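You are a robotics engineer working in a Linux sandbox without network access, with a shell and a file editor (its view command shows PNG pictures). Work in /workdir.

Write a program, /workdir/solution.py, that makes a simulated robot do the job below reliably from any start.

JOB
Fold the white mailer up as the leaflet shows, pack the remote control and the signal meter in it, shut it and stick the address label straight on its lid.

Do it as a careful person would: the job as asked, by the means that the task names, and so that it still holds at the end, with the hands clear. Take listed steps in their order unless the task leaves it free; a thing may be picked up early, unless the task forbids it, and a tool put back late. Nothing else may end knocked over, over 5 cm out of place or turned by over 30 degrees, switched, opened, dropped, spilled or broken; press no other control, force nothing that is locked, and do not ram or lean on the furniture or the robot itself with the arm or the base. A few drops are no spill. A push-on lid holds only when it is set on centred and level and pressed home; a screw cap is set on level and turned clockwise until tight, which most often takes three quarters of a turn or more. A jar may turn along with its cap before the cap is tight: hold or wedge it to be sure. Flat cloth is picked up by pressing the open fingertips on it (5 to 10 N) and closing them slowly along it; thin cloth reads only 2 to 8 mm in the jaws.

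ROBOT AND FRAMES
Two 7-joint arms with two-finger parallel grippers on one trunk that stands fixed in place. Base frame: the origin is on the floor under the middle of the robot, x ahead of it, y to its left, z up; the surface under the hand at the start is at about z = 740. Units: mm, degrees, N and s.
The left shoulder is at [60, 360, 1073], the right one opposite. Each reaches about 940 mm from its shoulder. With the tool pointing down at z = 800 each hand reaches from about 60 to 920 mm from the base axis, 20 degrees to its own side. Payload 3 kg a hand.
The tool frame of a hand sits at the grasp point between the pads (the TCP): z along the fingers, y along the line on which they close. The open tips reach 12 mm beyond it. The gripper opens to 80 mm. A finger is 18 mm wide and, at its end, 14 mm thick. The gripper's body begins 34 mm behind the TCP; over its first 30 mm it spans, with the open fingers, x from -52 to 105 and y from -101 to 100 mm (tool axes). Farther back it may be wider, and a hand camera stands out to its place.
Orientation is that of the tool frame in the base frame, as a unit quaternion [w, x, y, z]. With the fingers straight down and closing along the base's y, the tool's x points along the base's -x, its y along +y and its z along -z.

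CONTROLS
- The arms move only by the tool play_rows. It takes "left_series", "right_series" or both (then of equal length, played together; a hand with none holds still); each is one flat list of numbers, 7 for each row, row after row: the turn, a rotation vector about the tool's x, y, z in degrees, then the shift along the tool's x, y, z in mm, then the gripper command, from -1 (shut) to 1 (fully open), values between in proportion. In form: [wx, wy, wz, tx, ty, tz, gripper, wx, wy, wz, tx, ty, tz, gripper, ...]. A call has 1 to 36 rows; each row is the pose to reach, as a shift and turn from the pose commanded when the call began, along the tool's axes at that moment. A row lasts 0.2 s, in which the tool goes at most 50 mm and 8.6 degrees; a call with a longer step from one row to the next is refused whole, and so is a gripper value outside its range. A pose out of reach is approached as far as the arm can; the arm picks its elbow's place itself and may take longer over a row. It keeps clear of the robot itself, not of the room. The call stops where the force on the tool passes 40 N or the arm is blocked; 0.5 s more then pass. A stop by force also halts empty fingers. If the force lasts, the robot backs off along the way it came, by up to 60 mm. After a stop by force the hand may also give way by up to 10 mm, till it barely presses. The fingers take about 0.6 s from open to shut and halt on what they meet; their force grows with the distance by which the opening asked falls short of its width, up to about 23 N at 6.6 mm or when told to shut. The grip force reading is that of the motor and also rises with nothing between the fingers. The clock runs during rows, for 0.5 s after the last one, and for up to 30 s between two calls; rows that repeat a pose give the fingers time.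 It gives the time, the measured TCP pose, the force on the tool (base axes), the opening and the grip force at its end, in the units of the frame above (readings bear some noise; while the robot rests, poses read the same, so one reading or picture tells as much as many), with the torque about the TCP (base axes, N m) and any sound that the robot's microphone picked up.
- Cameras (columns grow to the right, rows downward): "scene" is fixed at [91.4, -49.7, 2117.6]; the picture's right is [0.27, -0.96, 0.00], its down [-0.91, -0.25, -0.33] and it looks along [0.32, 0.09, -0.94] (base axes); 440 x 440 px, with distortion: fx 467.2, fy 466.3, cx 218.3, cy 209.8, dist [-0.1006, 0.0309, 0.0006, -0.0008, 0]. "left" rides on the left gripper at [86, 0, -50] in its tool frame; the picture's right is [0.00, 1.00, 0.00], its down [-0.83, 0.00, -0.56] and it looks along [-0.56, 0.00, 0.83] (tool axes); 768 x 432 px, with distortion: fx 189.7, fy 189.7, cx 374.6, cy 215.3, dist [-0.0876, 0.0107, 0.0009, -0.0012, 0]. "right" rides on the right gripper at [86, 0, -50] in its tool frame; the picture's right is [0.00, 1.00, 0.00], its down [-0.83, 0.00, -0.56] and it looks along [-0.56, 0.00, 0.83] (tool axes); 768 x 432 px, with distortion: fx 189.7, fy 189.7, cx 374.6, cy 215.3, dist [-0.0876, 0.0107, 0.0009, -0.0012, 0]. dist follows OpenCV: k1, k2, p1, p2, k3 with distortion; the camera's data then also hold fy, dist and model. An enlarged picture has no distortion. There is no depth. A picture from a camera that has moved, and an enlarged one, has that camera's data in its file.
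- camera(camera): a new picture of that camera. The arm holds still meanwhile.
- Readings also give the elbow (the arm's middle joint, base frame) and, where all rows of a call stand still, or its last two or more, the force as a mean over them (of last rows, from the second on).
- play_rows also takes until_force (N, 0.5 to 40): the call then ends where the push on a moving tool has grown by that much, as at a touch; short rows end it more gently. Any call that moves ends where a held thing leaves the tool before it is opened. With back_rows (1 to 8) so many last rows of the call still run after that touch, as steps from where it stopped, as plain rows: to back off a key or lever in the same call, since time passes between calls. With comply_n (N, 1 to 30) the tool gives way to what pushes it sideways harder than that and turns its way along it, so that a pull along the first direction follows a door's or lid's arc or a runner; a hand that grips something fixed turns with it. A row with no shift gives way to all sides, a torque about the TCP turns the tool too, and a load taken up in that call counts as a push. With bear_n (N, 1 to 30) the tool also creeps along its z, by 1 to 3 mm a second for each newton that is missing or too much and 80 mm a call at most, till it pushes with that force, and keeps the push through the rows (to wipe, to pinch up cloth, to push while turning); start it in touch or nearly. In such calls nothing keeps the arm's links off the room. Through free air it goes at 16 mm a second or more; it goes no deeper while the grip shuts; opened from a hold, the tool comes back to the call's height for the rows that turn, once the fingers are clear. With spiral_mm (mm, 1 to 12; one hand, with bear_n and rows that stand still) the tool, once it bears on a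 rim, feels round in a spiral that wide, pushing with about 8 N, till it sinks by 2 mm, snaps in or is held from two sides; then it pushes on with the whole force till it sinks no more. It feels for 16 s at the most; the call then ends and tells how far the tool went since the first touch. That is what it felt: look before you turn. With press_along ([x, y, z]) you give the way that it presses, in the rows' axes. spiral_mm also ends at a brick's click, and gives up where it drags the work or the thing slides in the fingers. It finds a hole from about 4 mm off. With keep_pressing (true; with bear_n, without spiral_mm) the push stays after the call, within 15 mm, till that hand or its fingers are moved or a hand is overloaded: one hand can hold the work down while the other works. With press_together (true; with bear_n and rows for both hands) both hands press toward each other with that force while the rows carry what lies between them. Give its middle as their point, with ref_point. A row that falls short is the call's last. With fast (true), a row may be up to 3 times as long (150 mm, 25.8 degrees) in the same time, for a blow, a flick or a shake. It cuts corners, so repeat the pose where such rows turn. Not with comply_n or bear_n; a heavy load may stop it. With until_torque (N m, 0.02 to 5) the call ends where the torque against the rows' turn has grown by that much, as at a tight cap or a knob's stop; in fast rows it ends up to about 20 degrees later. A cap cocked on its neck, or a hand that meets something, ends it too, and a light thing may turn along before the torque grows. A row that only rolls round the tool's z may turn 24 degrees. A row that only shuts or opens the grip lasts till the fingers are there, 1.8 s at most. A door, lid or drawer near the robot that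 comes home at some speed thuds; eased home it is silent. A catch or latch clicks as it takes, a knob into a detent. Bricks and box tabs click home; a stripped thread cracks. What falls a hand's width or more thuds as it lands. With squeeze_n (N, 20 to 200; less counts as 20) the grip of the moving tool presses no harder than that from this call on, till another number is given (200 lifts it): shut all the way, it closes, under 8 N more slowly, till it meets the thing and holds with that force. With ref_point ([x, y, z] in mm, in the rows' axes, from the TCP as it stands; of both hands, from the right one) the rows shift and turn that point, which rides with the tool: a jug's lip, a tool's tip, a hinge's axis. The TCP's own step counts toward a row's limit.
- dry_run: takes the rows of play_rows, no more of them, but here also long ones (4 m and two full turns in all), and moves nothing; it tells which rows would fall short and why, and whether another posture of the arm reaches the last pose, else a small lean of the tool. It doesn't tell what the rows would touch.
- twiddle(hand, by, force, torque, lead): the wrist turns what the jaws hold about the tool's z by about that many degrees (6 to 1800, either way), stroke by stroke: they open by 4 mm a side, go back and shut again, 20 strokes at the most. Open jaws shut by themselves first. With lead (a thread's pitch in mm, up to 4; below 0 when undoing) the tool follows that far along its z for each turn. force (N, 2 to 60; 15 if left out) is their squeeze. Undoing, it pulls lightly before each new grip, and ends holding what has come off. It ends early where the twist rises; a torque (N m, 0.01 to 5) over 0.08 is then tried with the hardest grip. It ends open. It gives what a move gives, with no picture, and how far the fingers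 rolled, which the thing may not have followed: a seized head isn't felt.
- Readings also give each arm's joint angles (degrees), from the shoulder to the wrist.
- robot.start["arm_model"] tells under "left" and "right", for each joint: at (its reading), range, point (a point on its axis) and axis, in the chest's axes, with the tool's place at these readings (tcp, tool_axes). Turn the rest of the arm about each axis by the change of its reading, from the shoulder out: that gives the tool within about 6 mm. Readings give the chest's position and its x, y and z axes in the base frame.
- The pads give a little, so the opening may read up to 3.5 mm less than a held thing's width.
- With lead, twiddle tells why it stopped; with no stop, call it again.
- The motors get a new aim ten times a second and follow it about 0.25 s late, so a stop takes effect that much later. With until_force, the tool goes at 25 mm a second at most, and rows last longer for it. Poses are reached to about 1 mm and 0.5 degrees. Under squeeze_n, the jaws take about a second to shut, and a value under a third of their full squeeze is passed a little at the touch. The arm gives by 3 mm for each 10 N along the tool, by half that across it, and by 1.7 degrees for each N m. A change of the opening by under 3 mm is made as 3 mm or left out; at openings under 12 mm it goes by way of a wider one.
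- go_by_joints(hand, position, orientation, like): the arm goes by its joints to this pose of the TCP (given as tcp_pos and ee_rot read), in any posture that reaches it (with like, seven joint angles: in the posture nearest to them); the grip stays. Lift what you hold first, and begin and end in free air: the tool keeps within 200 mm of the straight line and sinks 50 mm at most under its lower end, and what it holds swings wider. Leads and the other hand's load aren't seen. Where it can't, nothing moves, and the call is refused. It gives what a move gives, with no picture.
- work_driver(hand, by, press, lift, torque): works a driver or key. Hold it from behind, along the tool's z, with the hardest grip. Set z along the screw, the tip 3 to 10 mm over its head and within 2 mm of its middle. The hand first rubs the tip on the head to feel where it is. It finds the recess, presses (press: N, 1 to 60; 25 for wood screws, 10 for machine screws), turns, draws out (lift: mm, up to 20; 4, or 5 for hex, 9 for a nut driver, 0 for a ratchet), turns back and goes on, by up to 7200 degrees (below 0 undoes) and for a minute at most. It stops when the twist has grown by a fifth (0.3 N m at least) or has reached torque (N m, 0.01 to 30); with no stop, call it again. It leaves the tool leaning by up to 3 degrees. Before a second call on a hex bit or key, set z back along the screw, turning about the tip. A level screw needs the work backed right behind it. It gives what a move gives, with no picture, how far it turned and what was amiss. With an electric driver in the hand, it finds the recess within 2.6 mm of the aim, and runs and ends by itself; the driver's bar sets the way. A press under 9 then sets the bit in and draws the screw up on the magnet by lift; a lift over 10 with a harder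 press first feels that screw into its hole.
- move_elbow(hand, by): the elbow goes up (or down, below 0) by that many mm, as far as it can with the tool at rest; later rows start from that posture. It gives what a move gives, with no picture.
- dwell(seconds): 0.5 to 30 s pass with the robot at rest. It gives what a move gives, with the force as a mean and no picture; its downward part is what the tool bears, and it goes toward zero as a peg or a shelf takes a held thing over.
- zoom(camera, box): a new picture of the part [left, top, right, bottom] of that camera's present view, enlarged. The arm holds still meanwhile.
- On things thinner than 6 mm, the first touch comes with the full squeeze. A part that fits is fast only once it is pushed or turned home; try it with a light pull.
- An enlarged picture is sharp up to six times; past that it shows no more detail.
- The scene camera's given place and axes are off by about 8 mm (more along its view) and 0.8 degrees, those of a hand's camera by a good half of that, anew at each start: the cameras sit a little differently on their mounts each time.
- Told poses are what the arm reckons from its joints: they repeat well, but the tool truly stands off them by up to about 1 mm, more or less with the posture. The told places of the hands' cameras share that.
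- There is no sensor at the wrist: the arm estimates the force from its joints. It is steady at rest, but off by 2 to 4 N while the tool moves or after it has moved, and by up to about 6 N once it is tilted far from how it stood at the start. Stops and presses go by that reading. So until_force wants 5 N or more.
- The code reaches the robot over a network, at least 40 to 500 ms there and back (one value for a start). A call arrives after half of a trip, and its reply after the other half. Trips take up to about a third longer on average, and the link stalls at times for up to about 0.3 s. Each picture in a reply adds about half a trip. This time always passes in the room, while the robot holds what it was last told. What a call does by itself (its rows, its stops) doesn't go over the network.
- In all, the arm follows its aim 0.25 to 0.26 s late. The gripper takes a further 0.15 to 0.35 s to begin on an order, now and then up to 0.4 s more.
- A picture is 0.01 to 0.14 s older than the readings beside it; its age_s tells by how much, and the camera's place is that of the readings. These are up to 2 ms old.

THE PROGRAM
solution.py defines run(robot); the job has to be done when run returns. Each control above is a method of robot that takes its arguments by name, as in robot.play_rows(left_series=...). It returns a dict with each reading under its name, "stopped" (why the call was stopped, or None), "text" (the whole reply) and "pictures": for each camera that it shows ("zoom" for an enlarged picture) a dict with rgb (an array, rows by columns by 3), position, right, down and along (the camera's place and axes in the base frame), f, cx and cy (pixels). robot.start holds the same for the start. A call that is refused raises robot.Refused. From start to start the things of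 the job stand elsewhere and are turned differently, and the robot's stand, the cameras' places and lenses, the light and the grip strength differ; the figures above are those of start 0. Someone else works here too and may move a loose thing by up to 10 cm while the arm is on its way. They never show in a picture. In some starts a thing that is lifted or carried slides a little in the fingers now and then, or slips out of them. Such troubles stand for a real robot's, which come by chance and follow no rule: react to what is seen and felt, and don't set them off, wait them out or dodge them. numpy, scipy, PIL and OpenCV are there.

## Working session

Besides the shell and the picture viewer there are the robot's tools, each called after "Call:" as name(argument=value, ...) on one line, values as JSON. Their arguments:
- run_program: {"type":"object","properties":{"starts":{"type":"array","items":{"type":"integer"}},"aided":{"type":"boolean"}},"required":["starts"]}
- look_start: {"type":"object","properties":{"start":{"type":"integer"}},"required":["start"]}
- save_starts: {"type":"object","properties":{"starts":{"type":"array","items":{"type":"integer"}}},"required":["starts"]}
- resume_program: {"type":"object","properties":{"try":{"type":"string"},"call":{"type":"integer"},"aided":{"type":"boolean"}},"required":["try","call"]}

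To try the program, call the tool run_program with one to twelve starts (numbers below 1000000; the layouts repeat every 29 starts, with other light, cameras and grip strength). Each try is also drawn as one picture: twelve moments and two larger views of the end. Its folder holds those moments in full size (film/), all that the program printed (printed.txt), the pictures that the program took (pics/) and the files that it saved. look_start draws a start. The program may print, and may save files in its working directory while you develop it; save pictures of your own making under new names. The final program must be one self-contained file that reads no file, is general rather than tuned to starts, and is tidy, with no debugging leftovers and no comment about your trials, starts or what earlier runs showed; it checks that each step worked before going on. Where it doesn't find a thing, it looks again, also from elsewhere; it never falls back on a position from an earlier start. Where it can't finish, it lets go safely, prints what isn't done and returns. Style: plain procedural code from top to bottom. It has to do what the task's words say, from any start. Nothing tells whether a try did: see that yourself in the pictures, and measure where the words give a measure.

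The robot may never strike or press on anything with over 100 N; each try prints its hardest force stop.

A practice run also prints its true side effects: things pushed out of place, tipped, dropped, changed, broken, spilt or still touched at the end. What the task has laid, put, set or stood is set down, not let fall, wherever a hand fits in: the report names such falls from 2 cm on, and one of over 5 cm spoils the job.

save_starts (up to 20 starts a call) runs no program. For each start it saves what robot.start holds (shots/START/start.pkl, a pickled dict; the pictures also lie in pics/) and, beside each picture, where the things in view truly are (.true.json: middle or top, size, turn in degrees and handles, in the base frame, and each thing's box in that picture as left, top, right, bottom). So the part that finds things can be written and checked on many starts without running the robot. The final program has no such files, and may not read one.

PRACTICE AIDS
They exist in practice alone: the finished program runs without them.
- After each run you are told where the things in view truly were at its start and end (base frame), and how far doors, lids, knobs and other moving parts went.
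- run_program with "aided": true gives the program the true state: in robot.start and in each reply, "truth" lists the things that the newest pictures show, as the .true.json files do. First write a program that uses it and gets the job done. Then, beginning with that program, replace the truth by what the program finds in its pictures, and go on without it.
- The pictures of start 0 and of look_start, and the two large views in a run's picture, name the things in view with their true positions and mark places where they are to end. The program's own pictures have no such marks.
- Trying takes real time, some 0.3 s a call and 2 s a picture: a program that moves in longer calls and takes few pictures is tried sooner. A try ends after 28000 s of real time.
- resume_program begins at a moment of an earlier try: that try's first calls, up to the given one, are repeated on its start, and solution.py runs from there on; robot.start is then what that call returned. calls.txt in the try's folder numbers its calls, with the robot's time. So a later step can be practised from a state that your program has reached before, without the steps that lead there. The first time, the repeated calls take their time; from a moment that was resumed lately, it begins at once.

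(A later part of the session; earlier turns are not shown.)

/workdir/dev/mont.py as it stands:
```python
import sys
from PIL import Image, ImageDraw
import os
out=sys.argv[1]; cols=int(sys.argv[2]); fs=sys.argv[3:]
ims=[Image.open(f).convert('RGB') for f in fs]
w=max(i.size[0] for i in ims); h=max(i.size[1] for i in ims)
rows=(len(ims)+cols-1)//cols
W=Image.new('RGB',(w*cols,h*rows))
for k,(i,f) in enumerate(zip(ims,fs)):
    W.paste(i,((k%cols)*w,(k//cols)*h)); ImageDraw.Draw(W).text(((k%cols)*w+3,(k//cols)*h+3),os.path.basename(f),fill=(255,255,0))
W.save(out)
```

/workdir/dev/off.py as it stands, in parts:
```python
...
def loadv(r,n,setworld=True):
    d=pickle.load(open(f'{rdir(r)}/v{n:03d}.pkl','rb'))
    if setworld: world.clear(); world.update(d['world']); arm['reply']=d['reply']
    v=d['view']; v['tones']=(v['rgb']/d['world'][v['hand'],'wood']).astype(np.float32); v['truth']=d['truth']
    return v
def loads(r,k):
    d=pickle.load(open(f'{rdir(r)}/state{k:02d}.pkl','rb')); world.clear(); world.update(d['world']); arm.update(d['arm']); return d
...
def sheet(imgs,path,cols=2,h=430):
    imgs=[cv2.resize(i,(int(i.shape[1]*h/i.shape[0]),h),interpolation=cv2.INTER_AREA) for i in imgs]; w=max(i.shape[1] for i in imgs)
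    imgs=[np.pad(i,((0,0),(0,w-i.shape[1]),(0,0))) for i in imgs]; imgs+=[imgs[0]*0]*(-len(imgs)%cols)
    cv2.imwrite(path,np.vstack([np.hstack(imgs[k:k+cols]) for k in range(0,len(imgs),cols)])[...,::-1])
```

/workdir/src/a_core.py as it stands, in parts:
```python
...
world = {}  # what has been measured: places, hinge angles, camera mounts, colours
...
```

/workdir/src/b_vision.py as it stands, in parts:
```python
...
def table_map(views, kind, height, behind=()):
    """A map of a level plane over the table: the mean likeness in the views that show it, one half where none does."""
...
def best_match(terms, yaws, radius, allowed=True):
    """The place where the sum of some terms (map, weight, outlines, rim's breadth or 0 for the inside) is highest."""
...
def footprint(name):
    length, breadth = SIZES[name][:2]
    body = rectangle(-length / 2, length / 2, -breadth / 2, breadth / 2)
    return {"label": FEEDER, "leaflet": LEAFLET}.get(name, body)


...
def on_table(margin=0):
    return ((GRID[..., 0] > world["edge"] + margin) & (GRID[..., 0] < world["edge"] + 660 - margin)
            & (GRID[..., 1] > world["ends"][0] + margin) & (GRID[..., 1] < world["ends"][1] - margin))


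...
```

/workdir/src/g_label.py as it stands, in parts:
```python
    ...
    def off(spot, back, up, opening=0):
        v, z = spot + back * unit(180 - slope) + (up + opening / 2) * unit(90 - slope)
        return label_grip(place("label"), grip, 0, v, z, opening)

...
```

```bash
cd /workdir && ls runs/121_start160/pics | head -6; cat dev/off.py; python dev/mont.py /tmp/m.png 1 $(ls runs/121_start160/pics/*.png | head -2)
```

```text
000_left.json
000_left.png
000_right.json
000_right.png
000_scene.json
000_scene.png
import sys,time,glob,pickle
exec(compile(''.join(open(f).read() for f in sorted(glob.glob('/workdir/src/[a-h]_*.py'))),'sol','exec'))
np.set_printoptions(precision=1,suppress=True,linewidth=200)
THING = {"box": "white mailer", "remote": "remote control", "meter": "signal meter", "label": "address label"}
def rdir(r): return glob.glob(f'/workdir/runs/{r}')[0] if glob.glob(f'/workdir/runs/{r}') else glob.glob(f'/workdir/runs/{r}*')[0]
def loadv(r,n,setworld=True):
    d=pickle.load(open(f'{rdir(r)}/v{n:03d}.pkl','rb'))
    if setworld: world.clear(); world.update(d['world']); arm['reply']=d['reply']
    v=d['view']; v['tones']=(v['rgb']/d['world'][v['hand'],'wood']).astype(np.float32); v['truth']=d['truth']
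    return v
def loads(r,k):
    d=pickle.load(open(f'{rdir(r)}/state{k:02d}.pkl','rb')); world.clear(); world.update(d['world']); arm.update(d['arm']); return d
def err(name,T):
    t=T[THING[name]]; d=(place(name)[:2]-t['centre'][:2])@spin(t['yaw'])[:2,:2]
    return np.r_[d,wrap(world[name,'yaw']-t['yaw'],360 if name in('box','label') else 180)]
def draw(v,name,img=None,col=(255,0,0)):
    img=np.ascontiguousarray(v['rgb']).copy() if img is None else img
    for axes,origin,outline,half in plates(name).values():
        P=origin+outline@axes[:,:2].T
        Q=np.vstack([np.linspace(a,b,6) for a,b in zip(P,np.roll(P,-1,0))])
        cv2.polylines(img,[np.int32(project(v,Q)*16)],True,col,1,cv2.LINE_AA,4)
    return img
def sheet(imgs,path,cols=2,h=430):
    imgs=[cv2.resize(i,(int(i.shape[1]*h/i.shape[0]),h),interpolation=cv2.INTER_AREA) for i in imgs]; w=max(i.shape[1] for i in imgs)
    imgs=[np.pad(i,((0,0),(0,w-i.shape[1]),(0,0))) for i in imgs]; imgs+=[imgs[0]*0]*(-len(imgs)%cols)
    cv2.imwrite(path,np.vstack([np.hstack(imgs[k:k+cols]) for k in range(0,len(imgs),cols)])[...,::-1])
```

```bash
cd /workdir && cat > /tmp/t.py <<'E'
exec(open('dev/off.py').read())
vs=[loadv('121_start160',n) for n in (2,3)]
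loads('121_start160',1)
own=table_map(vs,'dark',14,('label','leaflet')); wood=table_map(vs,'wood',14,('label','leaflet'))
m=[np.uint8(np.dstack([x[::-1,::-1]]*3)*255) for x in (own,wood)]
sheet([v['rgb'] for v in vs]+m,'/tmp/m.png')
body=[footprint('remote')]
terms = [(own, 1, body, 0), (own, -1, body, 20), (wood, -0.5, body, 0)]
print(best_match(terms,range(-90,90,5),100,on_table(-20)))
print(best_match(terms,range(-90,90,5),100,on_table(20)))
print(world['ends'],world['edge'])
E
python /tmp/t.py
```

```text
(np.float32(0.5088067), (np.float64(364.0), np.float64(236.0), -50))
(np.float32(0.5088067), (np.float64(364.0), np.float64(236.0), -50))
(np.float64(-672.0), np.float64(520.0)) 246.0
```

View /tmp/m.png

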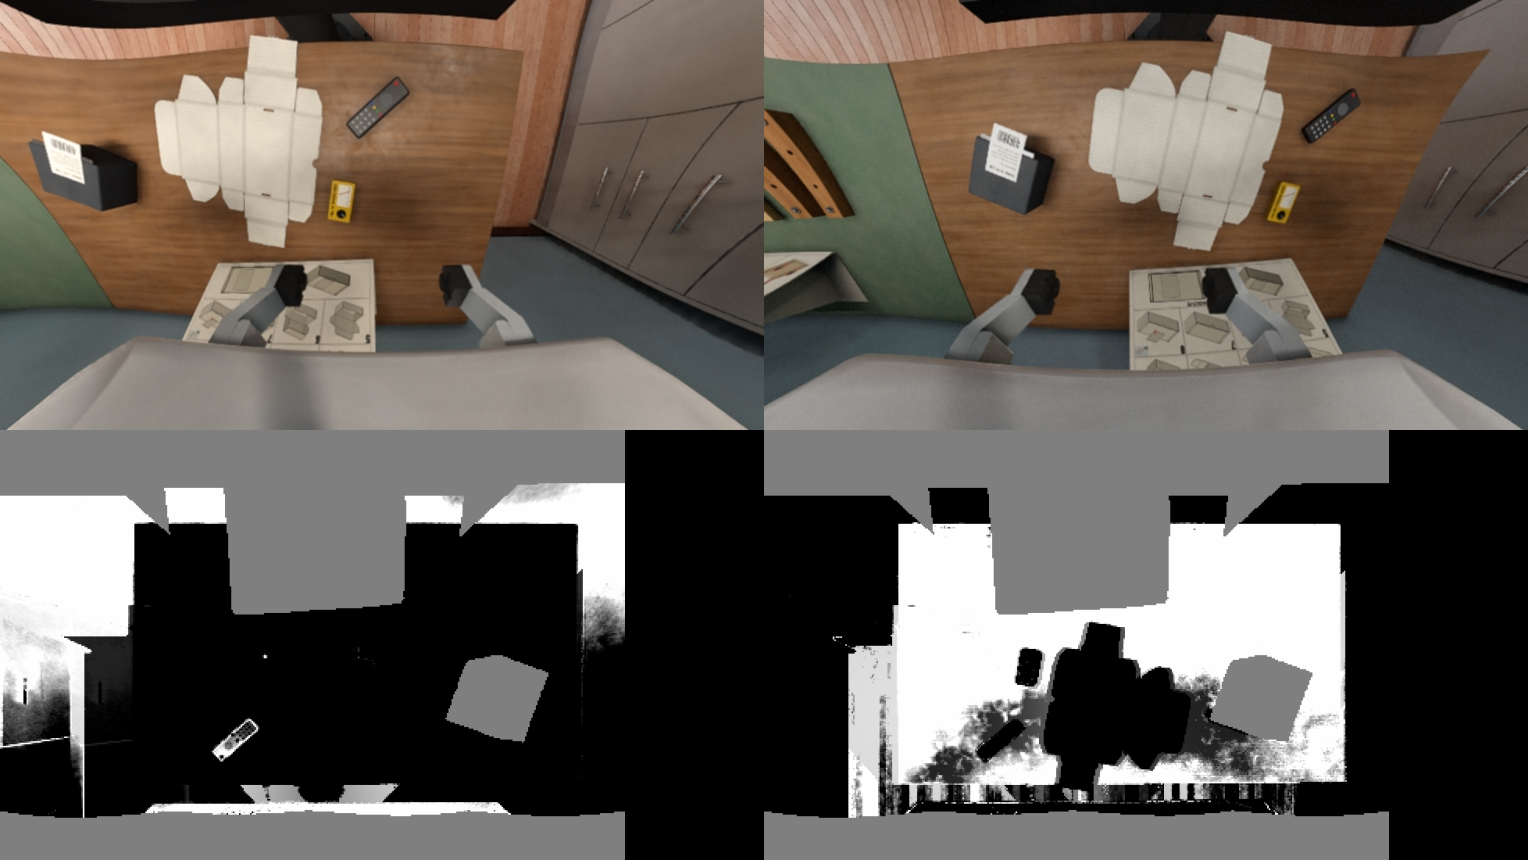

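```bash
cd /workdir && dev/L 121_start161 "step 3" "step 4" 230 | head -60; sed -n '/^def pry_up/,/^def raise_back_wall/p' src/e_fold.py
```

```text
[109] #### step 3 creasing the wings
[113] feel_table:211 | l [-151.4 169.8 39.6] F[-0.9 -0.2 0.6] w0.0 q[20 32 1 119 0 29 20] | r [152 170.3 40.1] F[-2.2 0.8 -0.4] w0.0 q[21 33 0 118 0 29 22] 
[114] feel_table:211 | l [-150.9 172.3 15.6] F[-1.8 -1.6 19.7] w0.0 q[20 36 0 118 0 26 20] | r [151.9 170 6.3] F[-2 0.7 0] w0.0 q[21 37 0 117 -1 26 22] remote@[-218.3 142.4 8]-173
[115] feel_table:212 | l [-151 172.3 15.5] F[-4.5 -8.3 35.1] w0.0 q[20 36 0 118 -1 27 20] | r [152.5 169.7 0.2] F[-2.6 4 1.7] w0.0 q[21 38 0 117 -1 25 22] 
[115] TROUBLE the left hand fell short of its aim achieve:1873 crease_wings:1273 pry_up:1214 feel_table:212 move:165
[116] lift_off:228 | l [-152.4 170.1 187.9] F[-0.5 1.9 -1.5] w0.0 q[19 15 1 119 0 46 20] 
[117] lift_off:228 | r [152 169.7 188.2] F[-1.1 1.6 0.6] w0.0 q[21 16 1 118 0 46 22] 
[122] == fit_box cpu 1.1 [436.2 8.8 -90.4] share 0.89 box err uv[0.2 0.2] yaw -0.4 (age 0) front=91 tuck=68/65 lfe=-12 rfe=-12
[126] feel_table:211 | l [-151.7 169.7 40.6] F[-1.1 -0.9 -1.4] w0.0 q[21 32 -1 119 1 29 19] | r [152.2 169.5 40.1] F[-1.7 0.6 -1.3] w0.0 q[21 33 0 118 -1 29 23] 
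[127] feel_table:211 | l [-151.4 171.2 15.2] F[-3.8 -4.5 19.6] w0.0 q[21 36 -1 118 0 26 20] | r [152.1 169.7 6.1] F[-0 1.8 0.2] w0.0 q[21 37 0 117 -1 26 23] 
[128] feel_table:212 | l [-151.3 171.7 15.4] F[-4.2 -8.5 33.4] w0.0 q[21 36 -1 118 0 26 20] | r [152.3 169.4 0.2] F[-1.5 -0.4 0.4] w0.0 q[21 38 0 117 -1 25 23] 
[128] TROUBLE the left hand fell short of its aim achieve:1873 crease_wings:1273 pry_up:1214 feel_table:212 move:165
[129] lift_off:228 | l [-152.3 169.8 188.2] F[0.1 1.2 0.3] w0.0 q[21 15 -1 119 0 46 20] 
[130] lift_off:228 | r [152.4 169.7 188.1] F[0.1 -0.9 -0.3] w0.0 q[21 16 1 118 -1 46 22] 
[135] == fit_box cpu 1.1 [436.1 8.8 -90.4] share 0.89 box err uv[0.2 0.1] yaw -0.4 (age 0) front=91 tuck=68/65 lfe=-12 rfe=-12
[139] drag:1137 | r [29.7 -52.7 74.5] F[-0.8 2.1 -0.7] w25.5 q[39 15 11 146 56 11 -96] 
[140] drag:1138 | r [29.6 -53.1 41.6] F[-2.3 1.8 0.6] w25.5 q[35 21 16 143 64 7 -104] 
[141] pinch_card:1122 | r [29.7 -53.1 41.8] F[-1.8 1.7 0.7] w2.9 q[35 21 16 143 64 7 -104] front=90 box@[-0.1 -2.1 2]0
[142] lead_card:1127 | r [-16.8 -59.8 41.6] F[-0.5 2.9 0] w2.9 q[42 24 13 139 58 7 -94] box@[-47.1 -8.4 2]0 remote@[-248 138.3 8]-174
[143] drag:1142 | r [30.1 -53.6 41.7] F[-0.3 2.9 -0.3] w21.8 q[42 24 13 139 58 7 -94] front=88
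[144] drag:1143 | r [29.9 -52.7 89.9] F[-1.8 1.2 -1.7] w21.8 q[46 15 7 142 48 12 -83] 
[150] == fit_box cpu 0.3 [427.7 55.5 -90] share 0.89 box err uv[0.5 -0.3] yaw -0.0 (age 0) front=91 tuck=69/65 lfe=-12 rfe=-12
[154] feel_table:211 | l [-152 169.7 40.2] F[-1.5 1.8 0.9] w0.0 q[15 30 1 124 -1 26 16] | r [151.6 170.6 40.7] F[-1 2.4 0.2] w0.0 q[26 34 0 115 0 30 26] 
[155] feel_table:211 | l [-151.5 172.4 15.4] F[-2 -3.5 19.7] w0.0 q[15 33 1 123 -1 24 16] | r [152.6 169.6 6.3] F[-3 1.1 0.7] w0.0 q[26 38 0 114 0 27 26] remote@[-199.6 150.2 8]-174
[156] feel_table:212 | l [-151.4 172.6 15.4] F[-4.6 -9.6 35.5] w0.0 q[15 33 1 123 -1 24 16] | r [152 169.7 0.3] F[-0.5 0.1 3] w0.0 q[26 40 0 114 0 27 26] 
[156] TROUBLE the left hand fell short of its aim achieve:1873 crease_wings:1273 pry_up:1214 feel_table:212 move:165
[157] lift_off:228 | l [-151.7 169.9 188.3] F[-1.4 0.7 0.4] w0.0 q[15 12 1 124 0 44 16] remote@[-199.6 148.2 8]-174
[158] lift_off:228 | r [152.1 169.9 188.1] F[-0.7 2.8 0.3] w0.0 q[26 18 0 116 0 47 26] 
[163] == fit_box cpu 1.2 [427.9 55 -90.3] share 0.89 box err uv[-0 -0.1] yaw -0.3 (age 0) front=91 tuck=69/65 lfe=-12 rfe=-13
[167] feel_table:211 | l [-151.5 169.8 40.6] F[-1.8 0.6 0] w0.0 q[15 30 1 124 -1 27 16] | r [151.8 170.2 39.8] F[-1.1 3.7 -0.5] w0.0 q[26 34 0 116 0 30 26] 
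[168] feel_table:211 | l [-151.3 171.7 15.5] F[-2.2 -2.4 19.3] w0.0 q[15 33 1 123 -1 24 16] | r [152.3 169.7 6.7] F[-1.3 0.9 0.4] w0.0 q[26 38 0 115 0 27 26] remote@[-200.8 149 8]-174
[169] feel_table:212 | l [-151.3 171.8 15.5] F[-4.6 -9.1 34.5] w0.0 q[15 34 1 123 -1 24 16] | r [152.2 169.3 0] F[0.6 -0.9 4.8] w0.0 q[26 39 0 114 0 26 26] 
[169] TROUBLE the left hand fell short of its aim achieve:1873 crease_wings:1273 pry_up:1214 feel_table:212 move:165
[170] lift_off:228 | l [-151.8 169.5 188.2] F[-0.2 0.3 -0.1] w0.0 q[15 12 1 124 0 44 16] remote@[-200.8 147 8]-174
[171] lift_off:228 | r [152.4 169.8 188.4] F[-1.6 0.8 -1.1] w0.0 q[26 17 0 116 0 47 26] 
[176] == fit_box cpu 1.2 [427.8 55.3 -90.3] share 0.87 box err uv[-0.3 -0.2] yaw -0.3 (age 0) front=91 tuck=68/65 lfe=-12 rfe=-12
[176] TROUBLE creasing the wings failed run:1935 fold_box:1892 achieve:2106 achieve:1879
[176] END cpu 23.37283576
def pry_up(fingers, length, angles):
    """Push on the edges of flaps and take them up by friction, so that they stay a little off the table."""
    def edge(hand, radius, part, sink=0):
        distance, z = on_flap(np.interp(part, (0, 1), (np.clip(angles[hand] - 5, 0, 25), 51)), radius, -0.5)
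        return fingers[hand](distance, table[hand] + z - sink)

    def through(*spots):
        return {hand: [edge(hand, *spot) for spot in spots] for hand in fingers}

    table = feel_table({hand: finger(length + 6, 0) for hand, finger in fingers.items()})
    if min(angles.values()) > 13:
        return
    move(through((length + 5, 0), (length + 2, 0)), mm=2.5)
    radius = length - edge_on(through(*[(length - step, 0, 0.3 + 0.2 * step) for step in range(7)]), 8.5)
    move(through(*[(radius, part) for part in np.linspace(0.06, 1, 13)]), mm=9)
    if min(np.linalg.norm(measured(hand)[0] - arm[hand][0]) for hand in fingers) < 1.5:
        raise Trouble("a flap slipped off the finger")
    move({hand: [edge(hand, length + 6, 1), *[finger(length + 6, table[hand] + z) for z in (0.6 * length, 8, 2)]]
          for hand, finger in fingers.items()}, mm=12)


def sweep_over(fingers, length, angle, radius, seconds=6):
    """Take raised flaps up, fold them far over and keep them there, so that they spring back to upright."""
    def through(*spots):
        return {hand: [finger(*spot) for spot in spots] for hand, finger in fingers.items()}

    path = []
    for now in np.interp(np.linspace(0, 1, 29), (0, 0.6, 1), (12, 90, angle)):
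        distance, z = on_flap(now, radius, -1.5)
        if now <= 90:
            distance, z = on_flap(now, length - 3, -1.5) - (0, np.interp(now, (45, 90), (8, length - 3 - radius)))
        path.append((distance, max(z, 2.8), np.clip((now - 40) * 1.2, 0, 80)))
    move(through(*path[:-2]), mm=7)
    edge_on(through(*np.linspace(path[-3], path[-1], 5)[1:]), 15)
    wait(seconds)
    move(through(*path[-3:-13:-2], (28, radius, 80), (28, 90, 80)), mm=20)


def raise_front_wall():
    hand = "left" if world["box", "y"] < 0 else "right"
    other, sign = OTHER[hand], SIDE[hand]
    finger, holder = flap_finger(sign * 24, -51.5, -90, mirrored(hand, 0), 22), leaning(mirrored(other, 0), 22)
    bring_hands({hand: at(sign * 45, -130, 160, leaning(mirrored(hand, 0), 22)),
                 other: at(-sign * 60, 30, 160, holder, 80)})
    hold_down(other, -sign * 24, 30, holder, (0, 5))
    pry_up({hand: finger}, 59, {hand: world["front"]})
    lift_off(other)
    hold_down(other, -sign * 24, 125, holder, (0, 5))
    sweep_over({hand: finger}, 59, 159, 44)
    lift_off(other)


def crease_tuck():
    hand = "left" if world["box", "y"] > LEFT_FROM else "right"
    other, sign = OTHER[hand], SIDE[hand]
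    finger, holder = flap_finger(sign * 24, 210.1, 90, mirrored(hand, 0), 22), leaning(mirrored(other, 0), 22)
    bring_hands({hand: at(sign * 60, 270, 160, leaning(mirrored(hand, 0), 22)),
                 other: at(-sign * 60, 90, 160, holder, 80)})
    hold_down(other, -sign * 24, 90, holder, (0, -5))
    pry_up({hand: finger}, 52.4, {hand: world["tuck"]})
    sweep_over({hand: finger}, 52.4, 115, 38)
    lift_off(other)


def crease_wings():
    """Both wings at once, so that the two pushes balance."""
    fingers = {hand: flap_finger(SIDE[hand] * 84.5, 170, mirrored(hand, 0), 270) for hand in HANDS}
    bring_hands({hand: finger(80, 160) for hand, finger in fingers.items()})
    pry_up(fingers, 48.5, {hand: world[hand + " wing"] for hand in HANDS})
    sweep_over(fingers, 48.5, 152, 27)


# ---------------------------------------------------------------- standing the walls up

def wing_grip(hand, wall, lid, opening=0, above=4):
    """Fingers astride the wing on a hand's side, with the back wall and the lid at these angles to the table."""
    spot = (51.5, 1.5) + 59 * unit(wall) + 26 * unit(lid) + above * unit(lid + 90)
    outward = turn((-SIDE[hand], 0, 0), np.interp(wall, (90, 140), (0, 12)))
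    return at(SIDE[hand] * 84.5, *spot, leaning(270, lid) @ outward, opening)


def raise_back_wall():
```

```bash
cd /workdir && grep -E "####|==|TROUBLE" runs/121_start161/log.txt | cut -c1-330 | head -24; grep -o "remote@[^ ]*.\{22\}" runs/121_start161/log.txt | head; for s in 162 163 164 165 166 167 168 169; do grep "== survey" runs/121_start$s/log.txt | sed 's/.*edge/edge/; s/np.float64//g; s/(age 0)//g' | cut -c1-400; done
```

```text
[3 1s] == find cpu 0.8 box True 0.00 [ 436. -108.  -90.]
[3 1s] == find cpu 0.6 leaflet True 0.00 [804.   4. -80.]
[3 1s] == find cpu 1.1 label True 0.00 [ 668. -308.  -90.]
[3 1s] == find cpu 0.7 remote True 0.00 [ 796. -572.    0.]
[3 1s] == find cpu 0.7 meter True 0.00 [632. 372.  55.]
[18 20s] == calibrate cpu 1.5 [ 435.7 -110.7  -92.3] box err uv[-0.3 -0.3] yaw -0.3 (age 0) mounts [  1.6   2.  -13.2   0.5  -0.2  -0.1  -3.1   1.2   9.4   0.3   0.2  -0.1]
[18 20s] == find cpu 0.7 leaflet True 0.00 [808.   4. -86.]
[18 20s] == find cpu 1.2 label True 0.00 [ 688. -336.  -90.]
[18 20s] == find cpu 0.7 remote True 0.00 [ 924. -616.    0.]
[18 20s] == find cpu 0.7 meter True 0.00 [640. 376.  55.]
[18 20s] == survey cpu 8.8 edge 342.0 ends (np.float64(-628.0), np.float64(568.0)) leaflet [808.   4. -86.] box [ 435.7 -110.7  -92.3] box err uv[-0.3 -0.3] yaw -0.3 (age 0); remote [ 924. -616.    0.] remote err uv[-878.9 -240.7] yaw 83.0 (age 0); meter [640. 376.  55.] meter err uv[ 5.5 -1.4] yaw -4.0 (age 0); label [ 688. -33
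[18 20s] #### step 1 raising the front wall
[18 20s] == work_place cpu 0.5 front [ 435.7 -110.7  -92.3] -> [ 435.7 -110.7  -92.3]
[59 95s] == fit_box cpu 1.0 [ 432.6 -111.3  -92.3] share 0.86 box err uv[ 0.3 -0.4] yaw -0.3 (age 0) front=91 lfe=-12/-12 rfe=-12/-12
[59 95s] #### step 2 creasing the tuck flap
[59 95s] == work_place cpu 1.4 flaps [ 432.6 -111.3  -92.3] -> [438.   8. -90.]
[74 123s] == fit_box cpu 0.3 [437.    8.1 -90.2] share 0.86 box err uv[-0.1  0. ] yaw -0.2 (age 0) front=91 lfe=-12 rfe=-12
[74 123s] == work_place cpu 0.4 flaps [437.    8.1 -90.2] -> [437.    8.1 -90.2]
[109 185s] == fit_box cpu 1.1 [436.2   8.7 -90.4] share 0.88 box err uv[0.3 0.2] yaw -0.4 (age 0) front=91 tuck=68/65 lfe=-12 rfe=-12
[109 185s] #### step 3 creasing the wings
[109 185s] == work_place cpu 0.5 flaps [436.2   8.7 -90.4] -> [436.2   8.7 -90.4]
[115 197s] TROUBLE the left hand fell short of its aim  achieve:1873 crease_wings:1273 pry_up:1214 feel_table:212 move:165
[122 208s] == fit_box cpu 1.1 [436.2   8.8 -90.4] share 0.89 box err uv[0.2 0.2] yaw -0.4 (age 0) front=91 tuck=68/65 lfe=-12 rfe=-12
[122 208s] == work_place cpu 0.5 flaps [436.2   8.8 -90.4] -> [436.2   8.8 -90.4]
remote@[578. 227.   8.]97 meter@[6
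remote@[-218.3  142.4    8. ]-173
remote@[-248.   138.3    8. ]-174
remote@[-199.6  150.2    8. ]-174
remote@[-199.6  148.2    8. ]-174
remote@[-200.8  149.     8. ]-174
remote@[-200.8  147.     8. ]-174
edge 346.0 ends ((-624.0), (568.0)) leaflet [808. -12. -90.] box [493.3  10.  -47.6] box err uv[0.2 0.2] yaw 0.4 ; remote [540. 280.   0.] remote err uv[7.9 3.3] yaw 2.0 ; meter [492. 424.  20.] meter err uv[ 0.1 -3.2] yaw 3.0 ; label [ 664. -408.  -85.] label err uv[-0.3 -2. ] yaw -3.0 
edge 242.0 ends ((-576.0), (616.0)) leaflet [692.  84. -84.] box [378.2 100.7 -93.5] box err uv[0.2 1.2] yaw 0.5 ; remote [432. 404. -70.] remote err uv[-3.7  1.5] yaw -2.0 ; meter [564. 456. -20.] meter err uv[0.8 3.5] yaw 1.0 ; label [ 544. -356.  -90.] label err uv[ 3.  -0.9] yaw 1.0 
edge 242.0 ends ((-624.0), (568.0)) leaflet [724. -52. -90.] box [450.4 -74.  -77.6] box err uv[-0.9  0.6] yaw -0.6 ; remote [500. 192. -45.] remote err uv[1.6 4.2] yaw -2.0 ; meter [348. 260. -75.] meter err uv[-5.4 -0.5] yaw -2.0 ; label [ 540. -364. -115.] label err uv[ 1.  -1.7] yaw 4.0 
edge 242.0 ends ((-524.0), (668.0)) leaflet [712.  32. -90.] box [468.3  93.3  57.7] box err uv[ 0.4 -0. ] yaw -0.3 ; remote [288. 680.   0.] remote err uv[ 102.5 -425. ] yaw -21.0 ; meter [608. 448.  30.] meter err uv[-1.3 -2.7] yaw 5.0 ; label [ 560. -244.  -55.] label err uv[-0.4  2.8] yaw -1.0 
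edge 342.0 ends ((-580.0), (620.0)) leaflet [832.  72. -90.] box [557.1 107.4 165.8] box err uv[-1.2  0.3] yaw -0.2 ; remote [488. 384. -55.] remote err uv[ 5.  -3.3] yaw 2.0 ; meter [764. 348.   5.] meter err uv[-6.8 -6.2] yaw -2.0 ; label [ 524. -340. -115.] label err uv[2.3 2.1] yaw -1.0 
edge 242.0 ends ((-676.0), (516.0)) leaflet [720. -56. -94.] box [451.7 -64.6 -82.5] box err uv[-0.3  0.8] yaw -0.5 ; remote [556. 344. -90.] remote err uv[ 8.1 -0.3] yaw 5.0 ; meter [552. 188. -90.] meter err uv[-2. -3.] yaw 0.0 ; label [ 484. -364. -110.] label err uv[1.  2.6] yaw 4.0 
edge 242.0 ends ((-576.0), (620.0)) leaflet [716.  -8. -94.] box [450.4 100.7  42.2] box err uv[ 1.5 -0.4] yaw 0.2 ; remote [452. 448.  10.] remote err uv[-3.6 -3.4] yaw 0.0 ; meter [572. 332. -70.] meter err uv[-1.7  1.5] yaw 6.0 ; label [ 392. -260.  -60.] label err uv[-0.3  3.6] yaw 1.0 
edge 342.0 ends ((-528.0), (668.0)) leaflet [820. 180. -88.] box [570.7 155.2 135.5] box err uv[0.3 0.1] yaw -0.5 ; remote [552. 492. -80.] remote err uv[-3.2  3.8] yaw -3.0 ; meter [732. 420.  55.] meter err uv[10.6 -1.1] yaw 0.0 ; label [ 532. -292.  -55.] label err uv[ 1. -2.] yaw -2.0 
```

```bash
cd /workdir && dev/L 121_start166 "step 1" "step 2" 200 | head -70; sed -n '/^def slide_blank/,/^def pinch_card/p' src/d_plan.py src/e_fold.py
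```

```text
[18] #### step 1 raising the front wall
[22] feel_table:211 | l [-157.7 -73.6 40.3] F[-0.9 0.7 -0.7] w0.0 q[20 48 -3 88 3 44 16] | r [156.9 73.6 40] F[0.7 0.7 0.4] w0.0 q[51 28 2 127 -2 25 54] 
[23] feel_table:211 | l [-157.1 -73.4 6.5] F[-0.9 0.1 0.1] w0.0 q[20 52 -2 87 3 41 16] | r [156.8 73.4 6.5] F[-0.3 -0.1 1.6] w0.0 q[52 33 1 126 -2 21 54] 
[24] feel_table:212 | l [-157.1 -73.4 2.4] F[2.4 0.2 5.5] w0.0 q[20 53 -2 86 3 41 17] | r [157.2 73.9 0.3] F[0.7 0.5 3.9] w0.0 q[52 34 1 126 -2 21 54] 
[24] TROUBLE a finger came down on something make_ready:1170 slide_blank:1109 feel_table:215
[25] lift_off:228 | r [157.6 73.8 188.2] F[0.3 -0.3 0.9] w0.0 q[50 10 3 127 0 43 54] 
[26] lift_off:228 | l [-156.7 -73.7 188.1] F[-0.5 0.3 -1.6] w0.0 q[21 35 -3 88 2 57 17] 
[31] == fit_box cpu 0.3 [556.7 107.5 165.7] share 0.92 box err uv[-0.8 0.3] yaw -0.3 (age 0) 
[35] feel_table:211 | l [-157.1 -72.8 40] F[-0.5 1 -0.9] w0.0 q[20 48 -2 88 3 44 16] | r [156.8 73.9 40.2] F[0.7 -0 0.7] w0.0 q[51 28 2 127 -2 25 54] 
[36] feel_table:211 | l [-157.4 -73.4 6.3] F[-0.8 1 -0.8] w0.0 q[20 52 -2 86 3 41 16] | r [156.6 73.4 6.3] F[0.9 0.8 0.2] w0.0 q[51 33 2 126 -2 22 54] 
[37] feel_table:212 | l [-157.4 -73.3 2.6] F[2 0.2 5.7] w0.0 q[20 53 -2 86 3 41 16] | r [157 73.8 0.3] F[1.2 1 3.5] w0.0 q[51 34 1 126 -2 21 54] 
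[37] TROUBLE a finger came down on something make_ready:1170 slide_blank:1109 feel_table:215
[38] lift_off:228 | r [157.7 73.4 187.8] F[-0.3 -0.1 0.1] w0.0 q[50 10 3 127 -1 43 54] 
[39] lift_off:228 | l [-157.1 -73.9 188.4] F[-0.5 0.6 -0.4] w0.0 q[20 35 -3 88 2 57 17] 
[44] == fit_box cpu 0.3 [556.5 107.6 165.8] share 0.93 box err uv[-0.5 0.2] yaw -0.2 (age 0) 
[48] feel_table:211 | l [-157.1 -73.3 40.6] F[-0.9 1.3 -0.9] w0.0 q[20 48 -3 88 3 43 16] | r [156.7 73.2 40.5] F[1.1 0.5 0.6] w0.0 q[51 28 2 127 -2 25 55] 
[49] feel_table:211 | l [-157.5 -73.4 6.3] F[-0.9 0.1 -0.2] w0.0 q[20 52 -2 87 3 41 16] | r [156.8 73.3 6] F[0.6 0.2 1.1] w0.0 q[52 33 1 126 -2 21 55] 
[50] feel_table:212 | l [-157.4 -73.3 2.3] F[2.6 -0.5 5.4] w0.0 q[20 53 -2 87 3 41 16] | r [157.2 73.4 0.4] F[0 0.6 2.7] w0.0 q[52 34 1 126 -2 20 55] 
[50] TROUBLE a finger came down on something make_ready:1170 slide_blank:1109 feel_table:215
[51] lift_off:228 | r [157.5 73.7 188] F[0.8 1.7 1] w0.0 q[50 9 3 128 -1 43 54] 
[52] lift_off:228 | l [-157.2 -73.8 188.1] F[-1.1 -0.1 -0.9] w0.0 q[21 35 -3 88 2 57 17] 
[57] == fit_box cpu 0.3 [556.4 107.7 165.8] share 0.92 box err uv[-0.5 0.2] yaw -0.2 (age 0) 
[61] feel_table:211 | l [-157.4 -73.9 40.4] F[-0.1 1 -1.5] w0.0 q[20 48 -2 88 2 43 17] | r [157.2 73.4 39.9] F[0.7 0.7 -0.4] w0.0 q[52 28 1 127 -2 25 54] 
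[62] feel_table:211 | l [-157.2 -73.2 6.1] F[-0 -0.3 -0.8] w0.0 q[20 52 -2 87 2 41 17] | r [157.2 73.4 6.1] F[0.5 0.8 0.5] w0.0 q[52 33 1 126 -2 21 54] 
[63] feel_table:212 | l [-156.7 -73.4 2.5] F[2.9 -0.9 6] w0.0 q[20 53 -2 87 2 40 17] | r [157.6 73.4 0.4] F[1.1 1.5 3.3] w0.0 q[52 34 1 126 -2 21 54] 
[63] TROUBLE a finger came down on something make_ready:1170 slide_blank:1109 feel_table:215
[64] lift_off:228 | r [157.2 73.7 188.2] F[0.8 0.7 0] w0.0 q[51 9 2 128 -1 43 54] 
[65] lift_off:228 | l [-157.5 -74 188.3] F[-0.3 0.5 -1.7] w0.0 q[20 34 -2 88 2 57 17] 
[70] == fit_box cpu 0.3 [556.6 107.5 165.8] share 0.94 box err uv[-0.7 0.4] yaw -0.2 (age 0) 
[74] feel_table:211 | l [-156.8 -74 40.1] F[-0.4 0.5 -1.3] w0.0 q[21 48 -3 88 3 44 16] | r [156.6 73.6 40] F[0.2 -0.1 0.9] w0.0 q[51 28 2 128 -2 24 54] 
[75] feel_table:211 | l [-157.4 -73.8 6.2] F[-0.1 0.3 1.1] w0.0 q[20 52 -3 87 3 41 16] | r [156.9 73.4 6.7] F[0.2 0.1 0.2] w0.0 q[51 33 2 126 -2 21 54] 
[76] feel_table:212 | l [-157.5 -73.7 2.2] F[3.7 0.4 5.5] w0.0 q[20 53 -3 86 3 41 16] | r [156.5 73.5 0.4] F[0.5 0.1 2.4] w0.0 q[51 34 2 126 -2 20 55] 
[76] TROUBLE a finger came down on something make_ready:1170 slide_blank:1109 feel_table:215
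[77] lift_off:228 | r [157.8 74.2 188] F[-0.3 1.3 0.7] w0.0 q[50 9 3 128 -1 43 54] 
[78] lift_off:228 | l [-157 -73.8 188.6] F[-0.4 0.1 -1.5] w0.0 q[21 35 -3 88 2 57 17] 
[83] == fit_box cpu 0.3 [556.7 107.6 165.8] share 0.92 box err uv[-0.8 0.2] yaw -0.2 (age 0) 
[87] feel_table:211 | l [-157.4 -73.6 39.5] F[0.7 -0.6 -1.7] w0.0 q[20 48 -2 88 2 44 17] | r [156.6 73.4 39.7] F[0.5 0.3 0.3] w0.0 q[51 28 2 128 -2 24 54] 
[88] feel_table:211 | l [-156.6 -73.3 6.2] F[-1 0.4 -0.4] w0.0 q[20 52 -2 87 2 41 17] | r [157.2 73.8 5.7] F[1.1 0.3 0.5] w0.0 q[51 33 1 126 -2 21 54] 
[89] feel_table:212 | l [-156.9 -73.4 2.3] F[4 -0 6.2] w0.0 q[20 53 -2 87 2 41 17] | r [157.2 73.7 0.3] F[0.3 -0.2 3.1] w0.0 q[52 34 1 126 -2 20 54] 
[89] TROUBLE a finger came down on something make_ready:1170 slide_blank:1109 feel_table:215
[90] lift_off:228 | r [157.2 73.7 188.2] F[0.6 0.6 -1.2] w0.0 q[50 9 3 128 0 43 53] 
[91] lift_off:228 | l [-156.8 -73.4 187.8] F[-0.2 1.2 -1.1] w0.0 q[20 35 -2 88 1 57 18] 
[96] == fit_box cpu 0.3 [556.6 107.5 165.7] share 0.93 box err uv[-0.7 0.3] yaw -0.3 (age 0) 
[100] feel_table:211 | l [-156.9 -74.4 40.1] F[-0.1 -0.5 0.4] w0.0 q[20 48 -3 88 3 44 17] | r [157.4 74.1 39.7] F[-0.4 0.5 1.1] w0.0 q[52 28 1 128 -1 24 54] 
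[101] feel_table:211 | l [-156.7 -74.3 6] F[-1.1 0 -0.8] w0.0 q[20 52 -2 87 3 41 17] | r [157 73.8 6] F[0.6 0.2 1.2] w0.0 q[52 33 1 126 -2 21 54] 
[102] feel_table:212 | l [-156.6 -74.1 2.3] F[3.1 0.4 5.9] w0.0 q[20 53 -2 87 3 41 17] | r [157 73.4 0.4] F[0.5 0.2 3.6] w0.0 q[52 34 1 126 -2 20 54] 
[102] TROUBLE a finger came down on something make_ready:1170 slide_blank:1109 feel_table:215
[103] lift_off:228 | r [157.3 74.1 188.2] F[0.4 -0.1 -0.2] w0.0 q[51 9 2 128 0 43 53] 
[104] lift_off:228 | l [-156.8 -74.5 188.1] F[0.7 1.2 0.1] w0.0 q[21 35 -3 88 2 57 17] 
[109] == fit_box cpu 0.3 [557 107.7 165.8] share 0.90 box err uv[-1 0.1] yaw -0.2 (age 0) 
[113] feel_table:211 | l [-157.1 -73.8 39.8] F[-0.6 0.5 -0.8] w0.0 q[20 48 -2 88 3 43 17] | r [157.2 73 39.9] F[1 1 0.2] w0.0 q[51 28 2 127 -2 24 54] 
[114] feel_table:211 | l [-157.5 -73.6 6.2] F[-0.2 0.8 0.3] w0.0 q[20 52 -2 87 3 41 17] | r [157.3 73.3 5.7] F[1 0.9 0.1] w0.0 q[52 33 1 126 -2 21 55] 
[115] feel_table:212 | l [-157.2 -73.7 2.1] F[2.5 1.1 5.4] w0.0 q[20 53 -2 86 3 41 17] | r [157.4 73.6 0.3] F[0.9 0.8 3.7] w0.0 q[52 34 1 126 -2 20 55] 
[115] TROUBLE a finger came down on something make_ready:1170 slide_blank:1109 feel_table:215
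[116] lift_off:228 | r [157.1 73.6 188] F[-0.1 0.6 0.8] w0.0 q[50 9 3 128 -1 43 54] 
[117] lift_off:228 | l [-157.1 -73.8 187.6] F[-0.8 0.9 0] w0.0 q[20 35 -2 88 2 57 17] 
[122] == fit_box cpu 0.3 [556.3 107.6 165.8] share 0.92 box err uv[-0.4 0.3] yaw -0.2 (age 0) 
[126] feel_table:211 | l [-157.6 -73.4 40.3] F[-1.4 1.6 -0.3] w0.0 q[20 48 -2 88 3 43 17] | r [157.3 72.8 40.8] F[1 0.4 1.3] w0.0 q[51 28 2 128 -2 25 54] 
[127] feel_table:211 | l [-157.3 -73.4 6.5] F[-1.2 -0 -0.4] w0.0 q[20 52 -2 87 3 41 17] | r [157.6 73.2 6.5] F[2.2 0.3 1.4] w0.0 q[51 33 2 126 -2 21 55] 
[128] feel_table:212 | l [-156.8 -73.4 2.1] F[2.2 -0.5 5.3] w0.0 q[20 53 -2 87 3 40 17] | r [157.5 73.6 0.3] F[0.2 0.9 4.4] w0.0 q[51 34 2 126 -2 20 55] 
[128] TROUBLE a finger came down on something make_ready:1170 slide_blank:1109 feel_table:215
[129] lift_off:228 | r [157 73.7 188.2] F[1.1 1.5 0.4] w0.0 q[50 9 3 128 -1 43 54] 
[130] lift_off:228 | l [-157.1 -73.8 188.3] F[-0.9 1 -1.6] w0.0 q[20 34 -3 88 2 57 17] 
[135] == fit_box cpu 0.3 [556.9 107.5 165.7] share 0.89 box err uv[-1 0.2] yaw -0.3 (age 0) 
[139] feel_table:211 | l [-157.5 -73 39.9] F[-0.7 -0.2 -0.7] w0.0 q[20 48 -2 88 3 43 17] | r [157.1 73.2 39.8] F[-0.2 1.1 0.8] w0.0 q[51 28 2 127 -2 25 54] 
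[140] feel_table:211 | l [-157.5 -73.2 6.3] F[1.5 0.8 0.4] w0.0 q[20 52 -2 87 3 41 17] | r [157 73.4 6.3] F[0.9 1.3 1.8] w0.0 q[51 33 2 126 -2 21 55] 
[141] feel_table:212 | l [-157.2 -73.4 2.4] F[3 0.4 6.5] w0.0 q[20 53 -2 86 3 41 17] | r [157.1 73.3 0.4] F[0.2 -0.1 2.8] w0.0 q[51 34 2 126 -2 20 55] 
[141] TROUBLE a finger came down on something make_ready:1170 slide_blank:1109 feel_table:215
[142] lift_off:228 | r [157.3 74 188.2] F[1.2 0 0.3] w0.0 q[50 9 3 128 -1 43 54] 
[143] lift_off:228 | l [-157.2 -73.7 187.8] F[0.2 1.7 -1.2] w0.0 q[20 35 -3 88 2 57 17] 
def slide_blank(grips, path):
    """Carry the blank along between fingers that stand in two opposite corners, just clear of the table."""
    def both(places, *spots):
        return {hand: [in_corner(where, *grip, gap, table[hand] + z) for where in places for gap, z in spots]
                for hand, grip in grips.items()}

    bring_hands({hand: in_corner(path[0], *grip, 5, 170) for hand, grip in grips.items()})
    table = feel_table({hand: in_corner(path[0], *grip, 5, 0) for hand, grip in grips.items()})
    move(both(path[:1], (5, 1.5), (2.2, 1.5)), mm=2.5)
    move(both(path, (2.2, 1.5)), mm=4.5)
    move(both(path[-1:], (2.2, 1.5), (5.5, 2), (5.5, 6), (5.5, 60)), mm=20)
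    set_place("box", path[-1])


def wall_grip(hand, z=38, opening=0, where=None, u=64):
    """Fingers astride the standing front wall."""
    return at(SIDE[hand] * u, -53, z, tool(mirrored(hand, 0), 18, mirrored(hand, 180), where), opening, where=where)


def pinch_card(hand):
```

```bash
cd /workdir && sed -n '/^def in_corner/,/^def slide_blank/p' src/d_plan.py src/e_fold.py | head -20; sed -n '/^def make_ready/,/^def flap_finger/p' src/e_fold.py; cat src/d_plan.py | sed -n 1,150p
```

```text
def in_corner(where, corner, axes, gap, z):
    """Shut fingers in a corner between an ear and a side wall of the flat blank."""
    half = abs(spin(where[2]).T @ axes)[:2, :2] @ (9, 13)
    return at(*corner * (half + (140.2, 53.8) + gap), z, axes, 0, where=where)


def slide_blank(grips, path):
def make_ready(stage, shunned=()):
    """Bring the mailer to a place with room for a stage, and move loose things out of that room."""
    facing = mirrored(world["front hand"], 0) if stage == "lid" else -90
    nudges = 0
    for _ in range(12):
        start = np.append(place("box")[:2], facing + wrap(world["box", "yaw"] - facing))
        goal = work_place(stage, start, facing, shunned)
        near = np.all(abs(goal - start) < (18, 18, 6))
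        if near and nudges > 2:
            goal = start
        path, plan = [], None
        if world["front"] < 60 and np.any(goal != start):
            plan = plan_slide(start, goal + near * np.sign(goal - start) * PLAY)
            path = [where for _, places in plan for where in places]
        elif np.any(goal != start):
            path = between(start, (*goal[:2], start[2] + wrap(goal[2] - start[2])))
        taken = room_taken(stage, goal, path)
        in_the_way = [name for name in loose_items() if np.any(taken & covered([footprint(name)], place(name)))]
        if not in_the_way and not path:
            return
        try:
            if in_the_way:
                park(in_the_way[0], taken)
            elif plan:
                slide_blank(*plan[0])
            else:
                drag(path)
        except (Trouble, arm["robot"].Refused) as trouble:
            recover(trouble)
        nudges += near and not in_the_way
        look({})
    raise Trouble("the mailer could not be brought to a free place")


# ---------------------------------------------------------------- creasing the flat flaps

def on_flap(angle, radius, above):
    """Distance from the crease and height of a point by a flap that stands at an angle."""
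    return radius * unit(angle) + above * unit(angle + 90) + (0, 1.5)


def flap_finger(u, v, azimuth, camera, lean=0):


# ---------------------------------------------------------------- room to work

# The room that the card and the hands take in each stage: rectangles of the mailer's frame and their lowest height.
SIDES = (rectangle(-222, 222, -55, 55), 0)
FLAT = [SIDES, (rectangle(-140, 140, -60, 200), 0), (rectangle(-80, 80, 200, 265), 0)]
ROLLING = [SIDES, (rectangle(-100, 100, 0, 180), 45), (rectangle(0, 256, -45, -15), 0),
           (rectangle(0, 343, -63, 23), 46), (rectangle(-200, 255, -160, 80), 57)]
ZONES = {
    "front": FLAT + [(rectangle(-140, 140, -140, 0), 0), (rectangle(-160, 160, -230, 230), 25)],
    "flaps": FLAT + [(rectangle(-175, 175, 155, 185), 0), (rectangle(0, 110, 180, 374), 31),
                     (rectangle(0, 150, 180, 285), 31), (rectangle(-260, 260, 60, 222), 46)],
    "ears": [SIDES, (rectangle(-140, 140, -60, 212), 0), (rectangle(-80, 80, 212, 236), 40),
             (rectangle(-286, 286, -104, 104), 48), (rectangle(-245, 245, -195, 195), 70)],
    "right": ROLLING,
    "left": [(outline * (-1, 1), z) for outline, z in ROLLING],
    "packing": [(rectangle(-125, 125, -160, 190), 5)],
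    "lid": [(rectangle(-115, 115, -200, 300), 5), (rectangle(-130, 130, -270, 360), 70)],
}
# How near to the robot the mailer may lie in each stage, for the sake of the elbows.
NEAREST = {"front": 380, "flaps": 312, "ears": 420, "right": 400, "left": 400, "packing": 390, "lid": 400}
LEFT_FROM = 44  # where the mailer lies farther left than this, the left hand works on its far end

CORNERS = np.array([(1, -1), (1, 1), (-1, 1), (-1, -1)])
PLAY = (5, 5, 1.5)  # by which the flat blank lags behind the fingers that slide it

# Points on the body of a hand, its camera and its wrist, in the tool's frame.
HAND = np.array([(x, y, z) for x in (-31, 31) for y in range(-102, 103, 17) for z in (-34, -100)]
                + [(x, y, -160) for x in (-45, 45) for y in (-45, 45)]
                + [(-52, 17, -46), (-52, -17, -46), (68, 0, -57), (86, 12, -45), (86, -12, -45),
                   (105, 15, -58), (105, -15, -58)], float)


def heights(names, margin=10):
    """How high some things stand over each cell of the map, with a margin round them."""
    top = np.full(GRID.shape[:2], -1.0)
    for name in names:
        if name == "box":
            for panel, plate in plates("box").items():
                points = corners({panel: plate})
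                hull = cv2.convexHull(np.float32(points[:, :2]))[:, 0]
                top = np.maximum(top, np.where(covered([hull], (0, 0, 0), 6), points[:, 2].max() - TABLE + 1, -1))
            continue
        height = SIZES[name][3] + 5
        if name == "leaflet":
            height = np.clip(((GRID - place(name)[:2]) @ unit(world[name, "yaw"] + 90) + margin) * 1.4, 3, 275)
        top = np.maximum(top, np.where(covered([footprint(name)], place(name), margin), height, -1))
    return top


def under(image, points):
    """The values of a map under points (x, y)."""
    column, row = np.moveaxis(np.round(cells(points)).astype(int), -1, 0)
    return image[np.clip(row, 0, image.shape[0] - 1), np.clip(column, 0, image.shape[1] - 1)]


def hand_points(axes, opening):
    """Points on a hand and its fingertips, from the TCP, along the base's axes."""
    fingers = [(x, y * (opening / 2 + 13), 12) for x in (-9, 9) for y in (-1, 1)]
    return np.vstack([HAND, fingers]) @ axes.T


def intrusion(top, pose):
    """How deep a hand would be in the things on a map of heights; 0 where it is clear of them."""
    points = pose[0] + hand_points(*pose[1:])
    return max(0, np.max(under(top, points) + TABLE - points[:, 2]))


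def within_reach(hand, pose):
    distance = np.linalg.norm((pose[0] - SHOULDER[hand])[:2])
    return 305 < distance < 785 and -195 < natural_joints(hand, *pose[:2])[6] < 105


def wrist_roll(hand, pose):
    """How far the last joint has to turn from where the hand is to a pose."""
    return abs(natural_joints(hand, *pose[:2])[6] - natural_joints(hand, *arm[hand][:2])[6])


def filled(zone):
    """Points (u, v, z) that fill a zone."""
    blocks = []
    for outline, z in zone:
        (u0, v0), (u1, v1) = outline.min(axis=0), outline.max(axis=0)
        grid = np.meshgrid(np.linspace(u0, u1, int((u1 - u0) / 25) + 2),
                           np.linspace(v0, v1, int((v1 - v0) / 25) + 2), [z])
        blocks.append(np.stack(grid, -1).reshape(-1, 3))
    return np.vstack(blocks)


def loose_items():
    return [name for name in ITEMS if name not in world["packed"]]


def spread_over(outline, places):
    """An outline laid at each of many places."""
    places = np.array(places)
    cosine, sine = unit(places[:, 2])[..., None]
    u, v = outline[:, :2].T
    return places[:, None, :2] + np.stack([cosine * u - sine * v, sine * u + cosine * v], -1)


def crowding(stage, places, margin):
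    """A cost for each of some places: what would be in the way there in a stage, or how it is too near the robot."""
    points = filled(ZONES[stage])
    spots = spread_over(points, places)
    if stage == "flaps":
        spots = np.where(places[:, 1, None, None] > LEFT_FROM, spread_over(points * (-1, 1, 1), places), spots)
    depths = [np.maximum(0, (under(heights(names, margin), spots) - points[:, 2]).max(axis=1))
              for names in (("label", "leaflet"), *zip(loose_items()))]
    nearest = max(world["edge"] + (110 if stage == "lid" else 62), NEAREST[stage] - 6) + margin
    cost = 15 * depths[0] + sum(20 * (depth > 0) for depth in depths[1:]) + 25 * np.maximum(0, nearest - places[:, 0])
    if stage == "ears":
        for hand in HANDS:
            hinges = spread_over(np.array([(SIDE[hand] * 92, 51)]), places)[:, 0]
            cost += 10 * np.maximum(0, 452 + margin - np.linalg.norm(hinges - SHOULDER[hand][:2], axis=1))
    if stage == "lid":
        cost += 3 * np.maximum(0, 190 - np.linalg.norm(places[:, :2] - laid((0, -140), place("label")), axis=1))
    return cost


def work_place(stage, start, facing, shunned):
    """A place for a stage with the mailer turned about as facing, fit for later stages if may be; or the start."""
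    grid = np.meshgrid(np.arange(310, 640, 8), np.arange(-160, 260, 8), facing + np.array([-10, 0, 10]))
    places = np.vstack([np.stack(grid, -1).reshape(-1, 3), start])
    cost = (3 * abs(wrap(places[:, 2] - facing)) + 0.25 * abs(places[:, 0] - 450) + 0.003 * (places[:, 1] - 20) ** 2
            + 0.05 * np.linalg.norm(places[:, :2] - start[:2], axis=1)
            + sum(150 * (np.linalg.norm(places[:, :2] - where[:2], axis=1) < 40) for where in shunned))
    cost[:-1] += crowding(stage, places[:-1], 12) + 60
    cost[-1] += crowding(stage, places[-1:], 5)[0] + 100 * max(0, abs(wrap(start[2] - facing)) - 13)
    if np.argmin(cost) == len(cost) - 1:
        return start
    later = list(ZONES)[list(ZONES).index(stage) + 1:-2]
    suits = np.cumprod([crowding(name, places[:-1], 12) <= 40 for name in later], axis=0)
    return places[np.argmin(cost[:-1] - 25 * np.sum(suits, axis=0))]


def between(start, goal, about=(0, 0)):
    """Places at small steps from one to another, with a point of the mailer going in a straight line."""
    first, last = laid(about, start), laid(about, goal)
    count = int(max(np.linalg.norm(last - first) / 12, abs(goal[2] - start[2]) / 3)) + 1
    yaws = np.linspace(start[2], goal[2], count + 1)[1:]
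    middles = np.linspace(first, last, count + 1)[1:]
    return [np.array([*(middle - np.array(about) @ np.array([unit(yaw), unit(yaw + 90)])), yaw])
            for middle, yaw in zip(middles, yaws)]


def stances():
    """For each hand and each side for its camera, the cells of the map on which its shut fingers can stand."""
    top, found = heights(("label", "leaflet"), 18), {}
```

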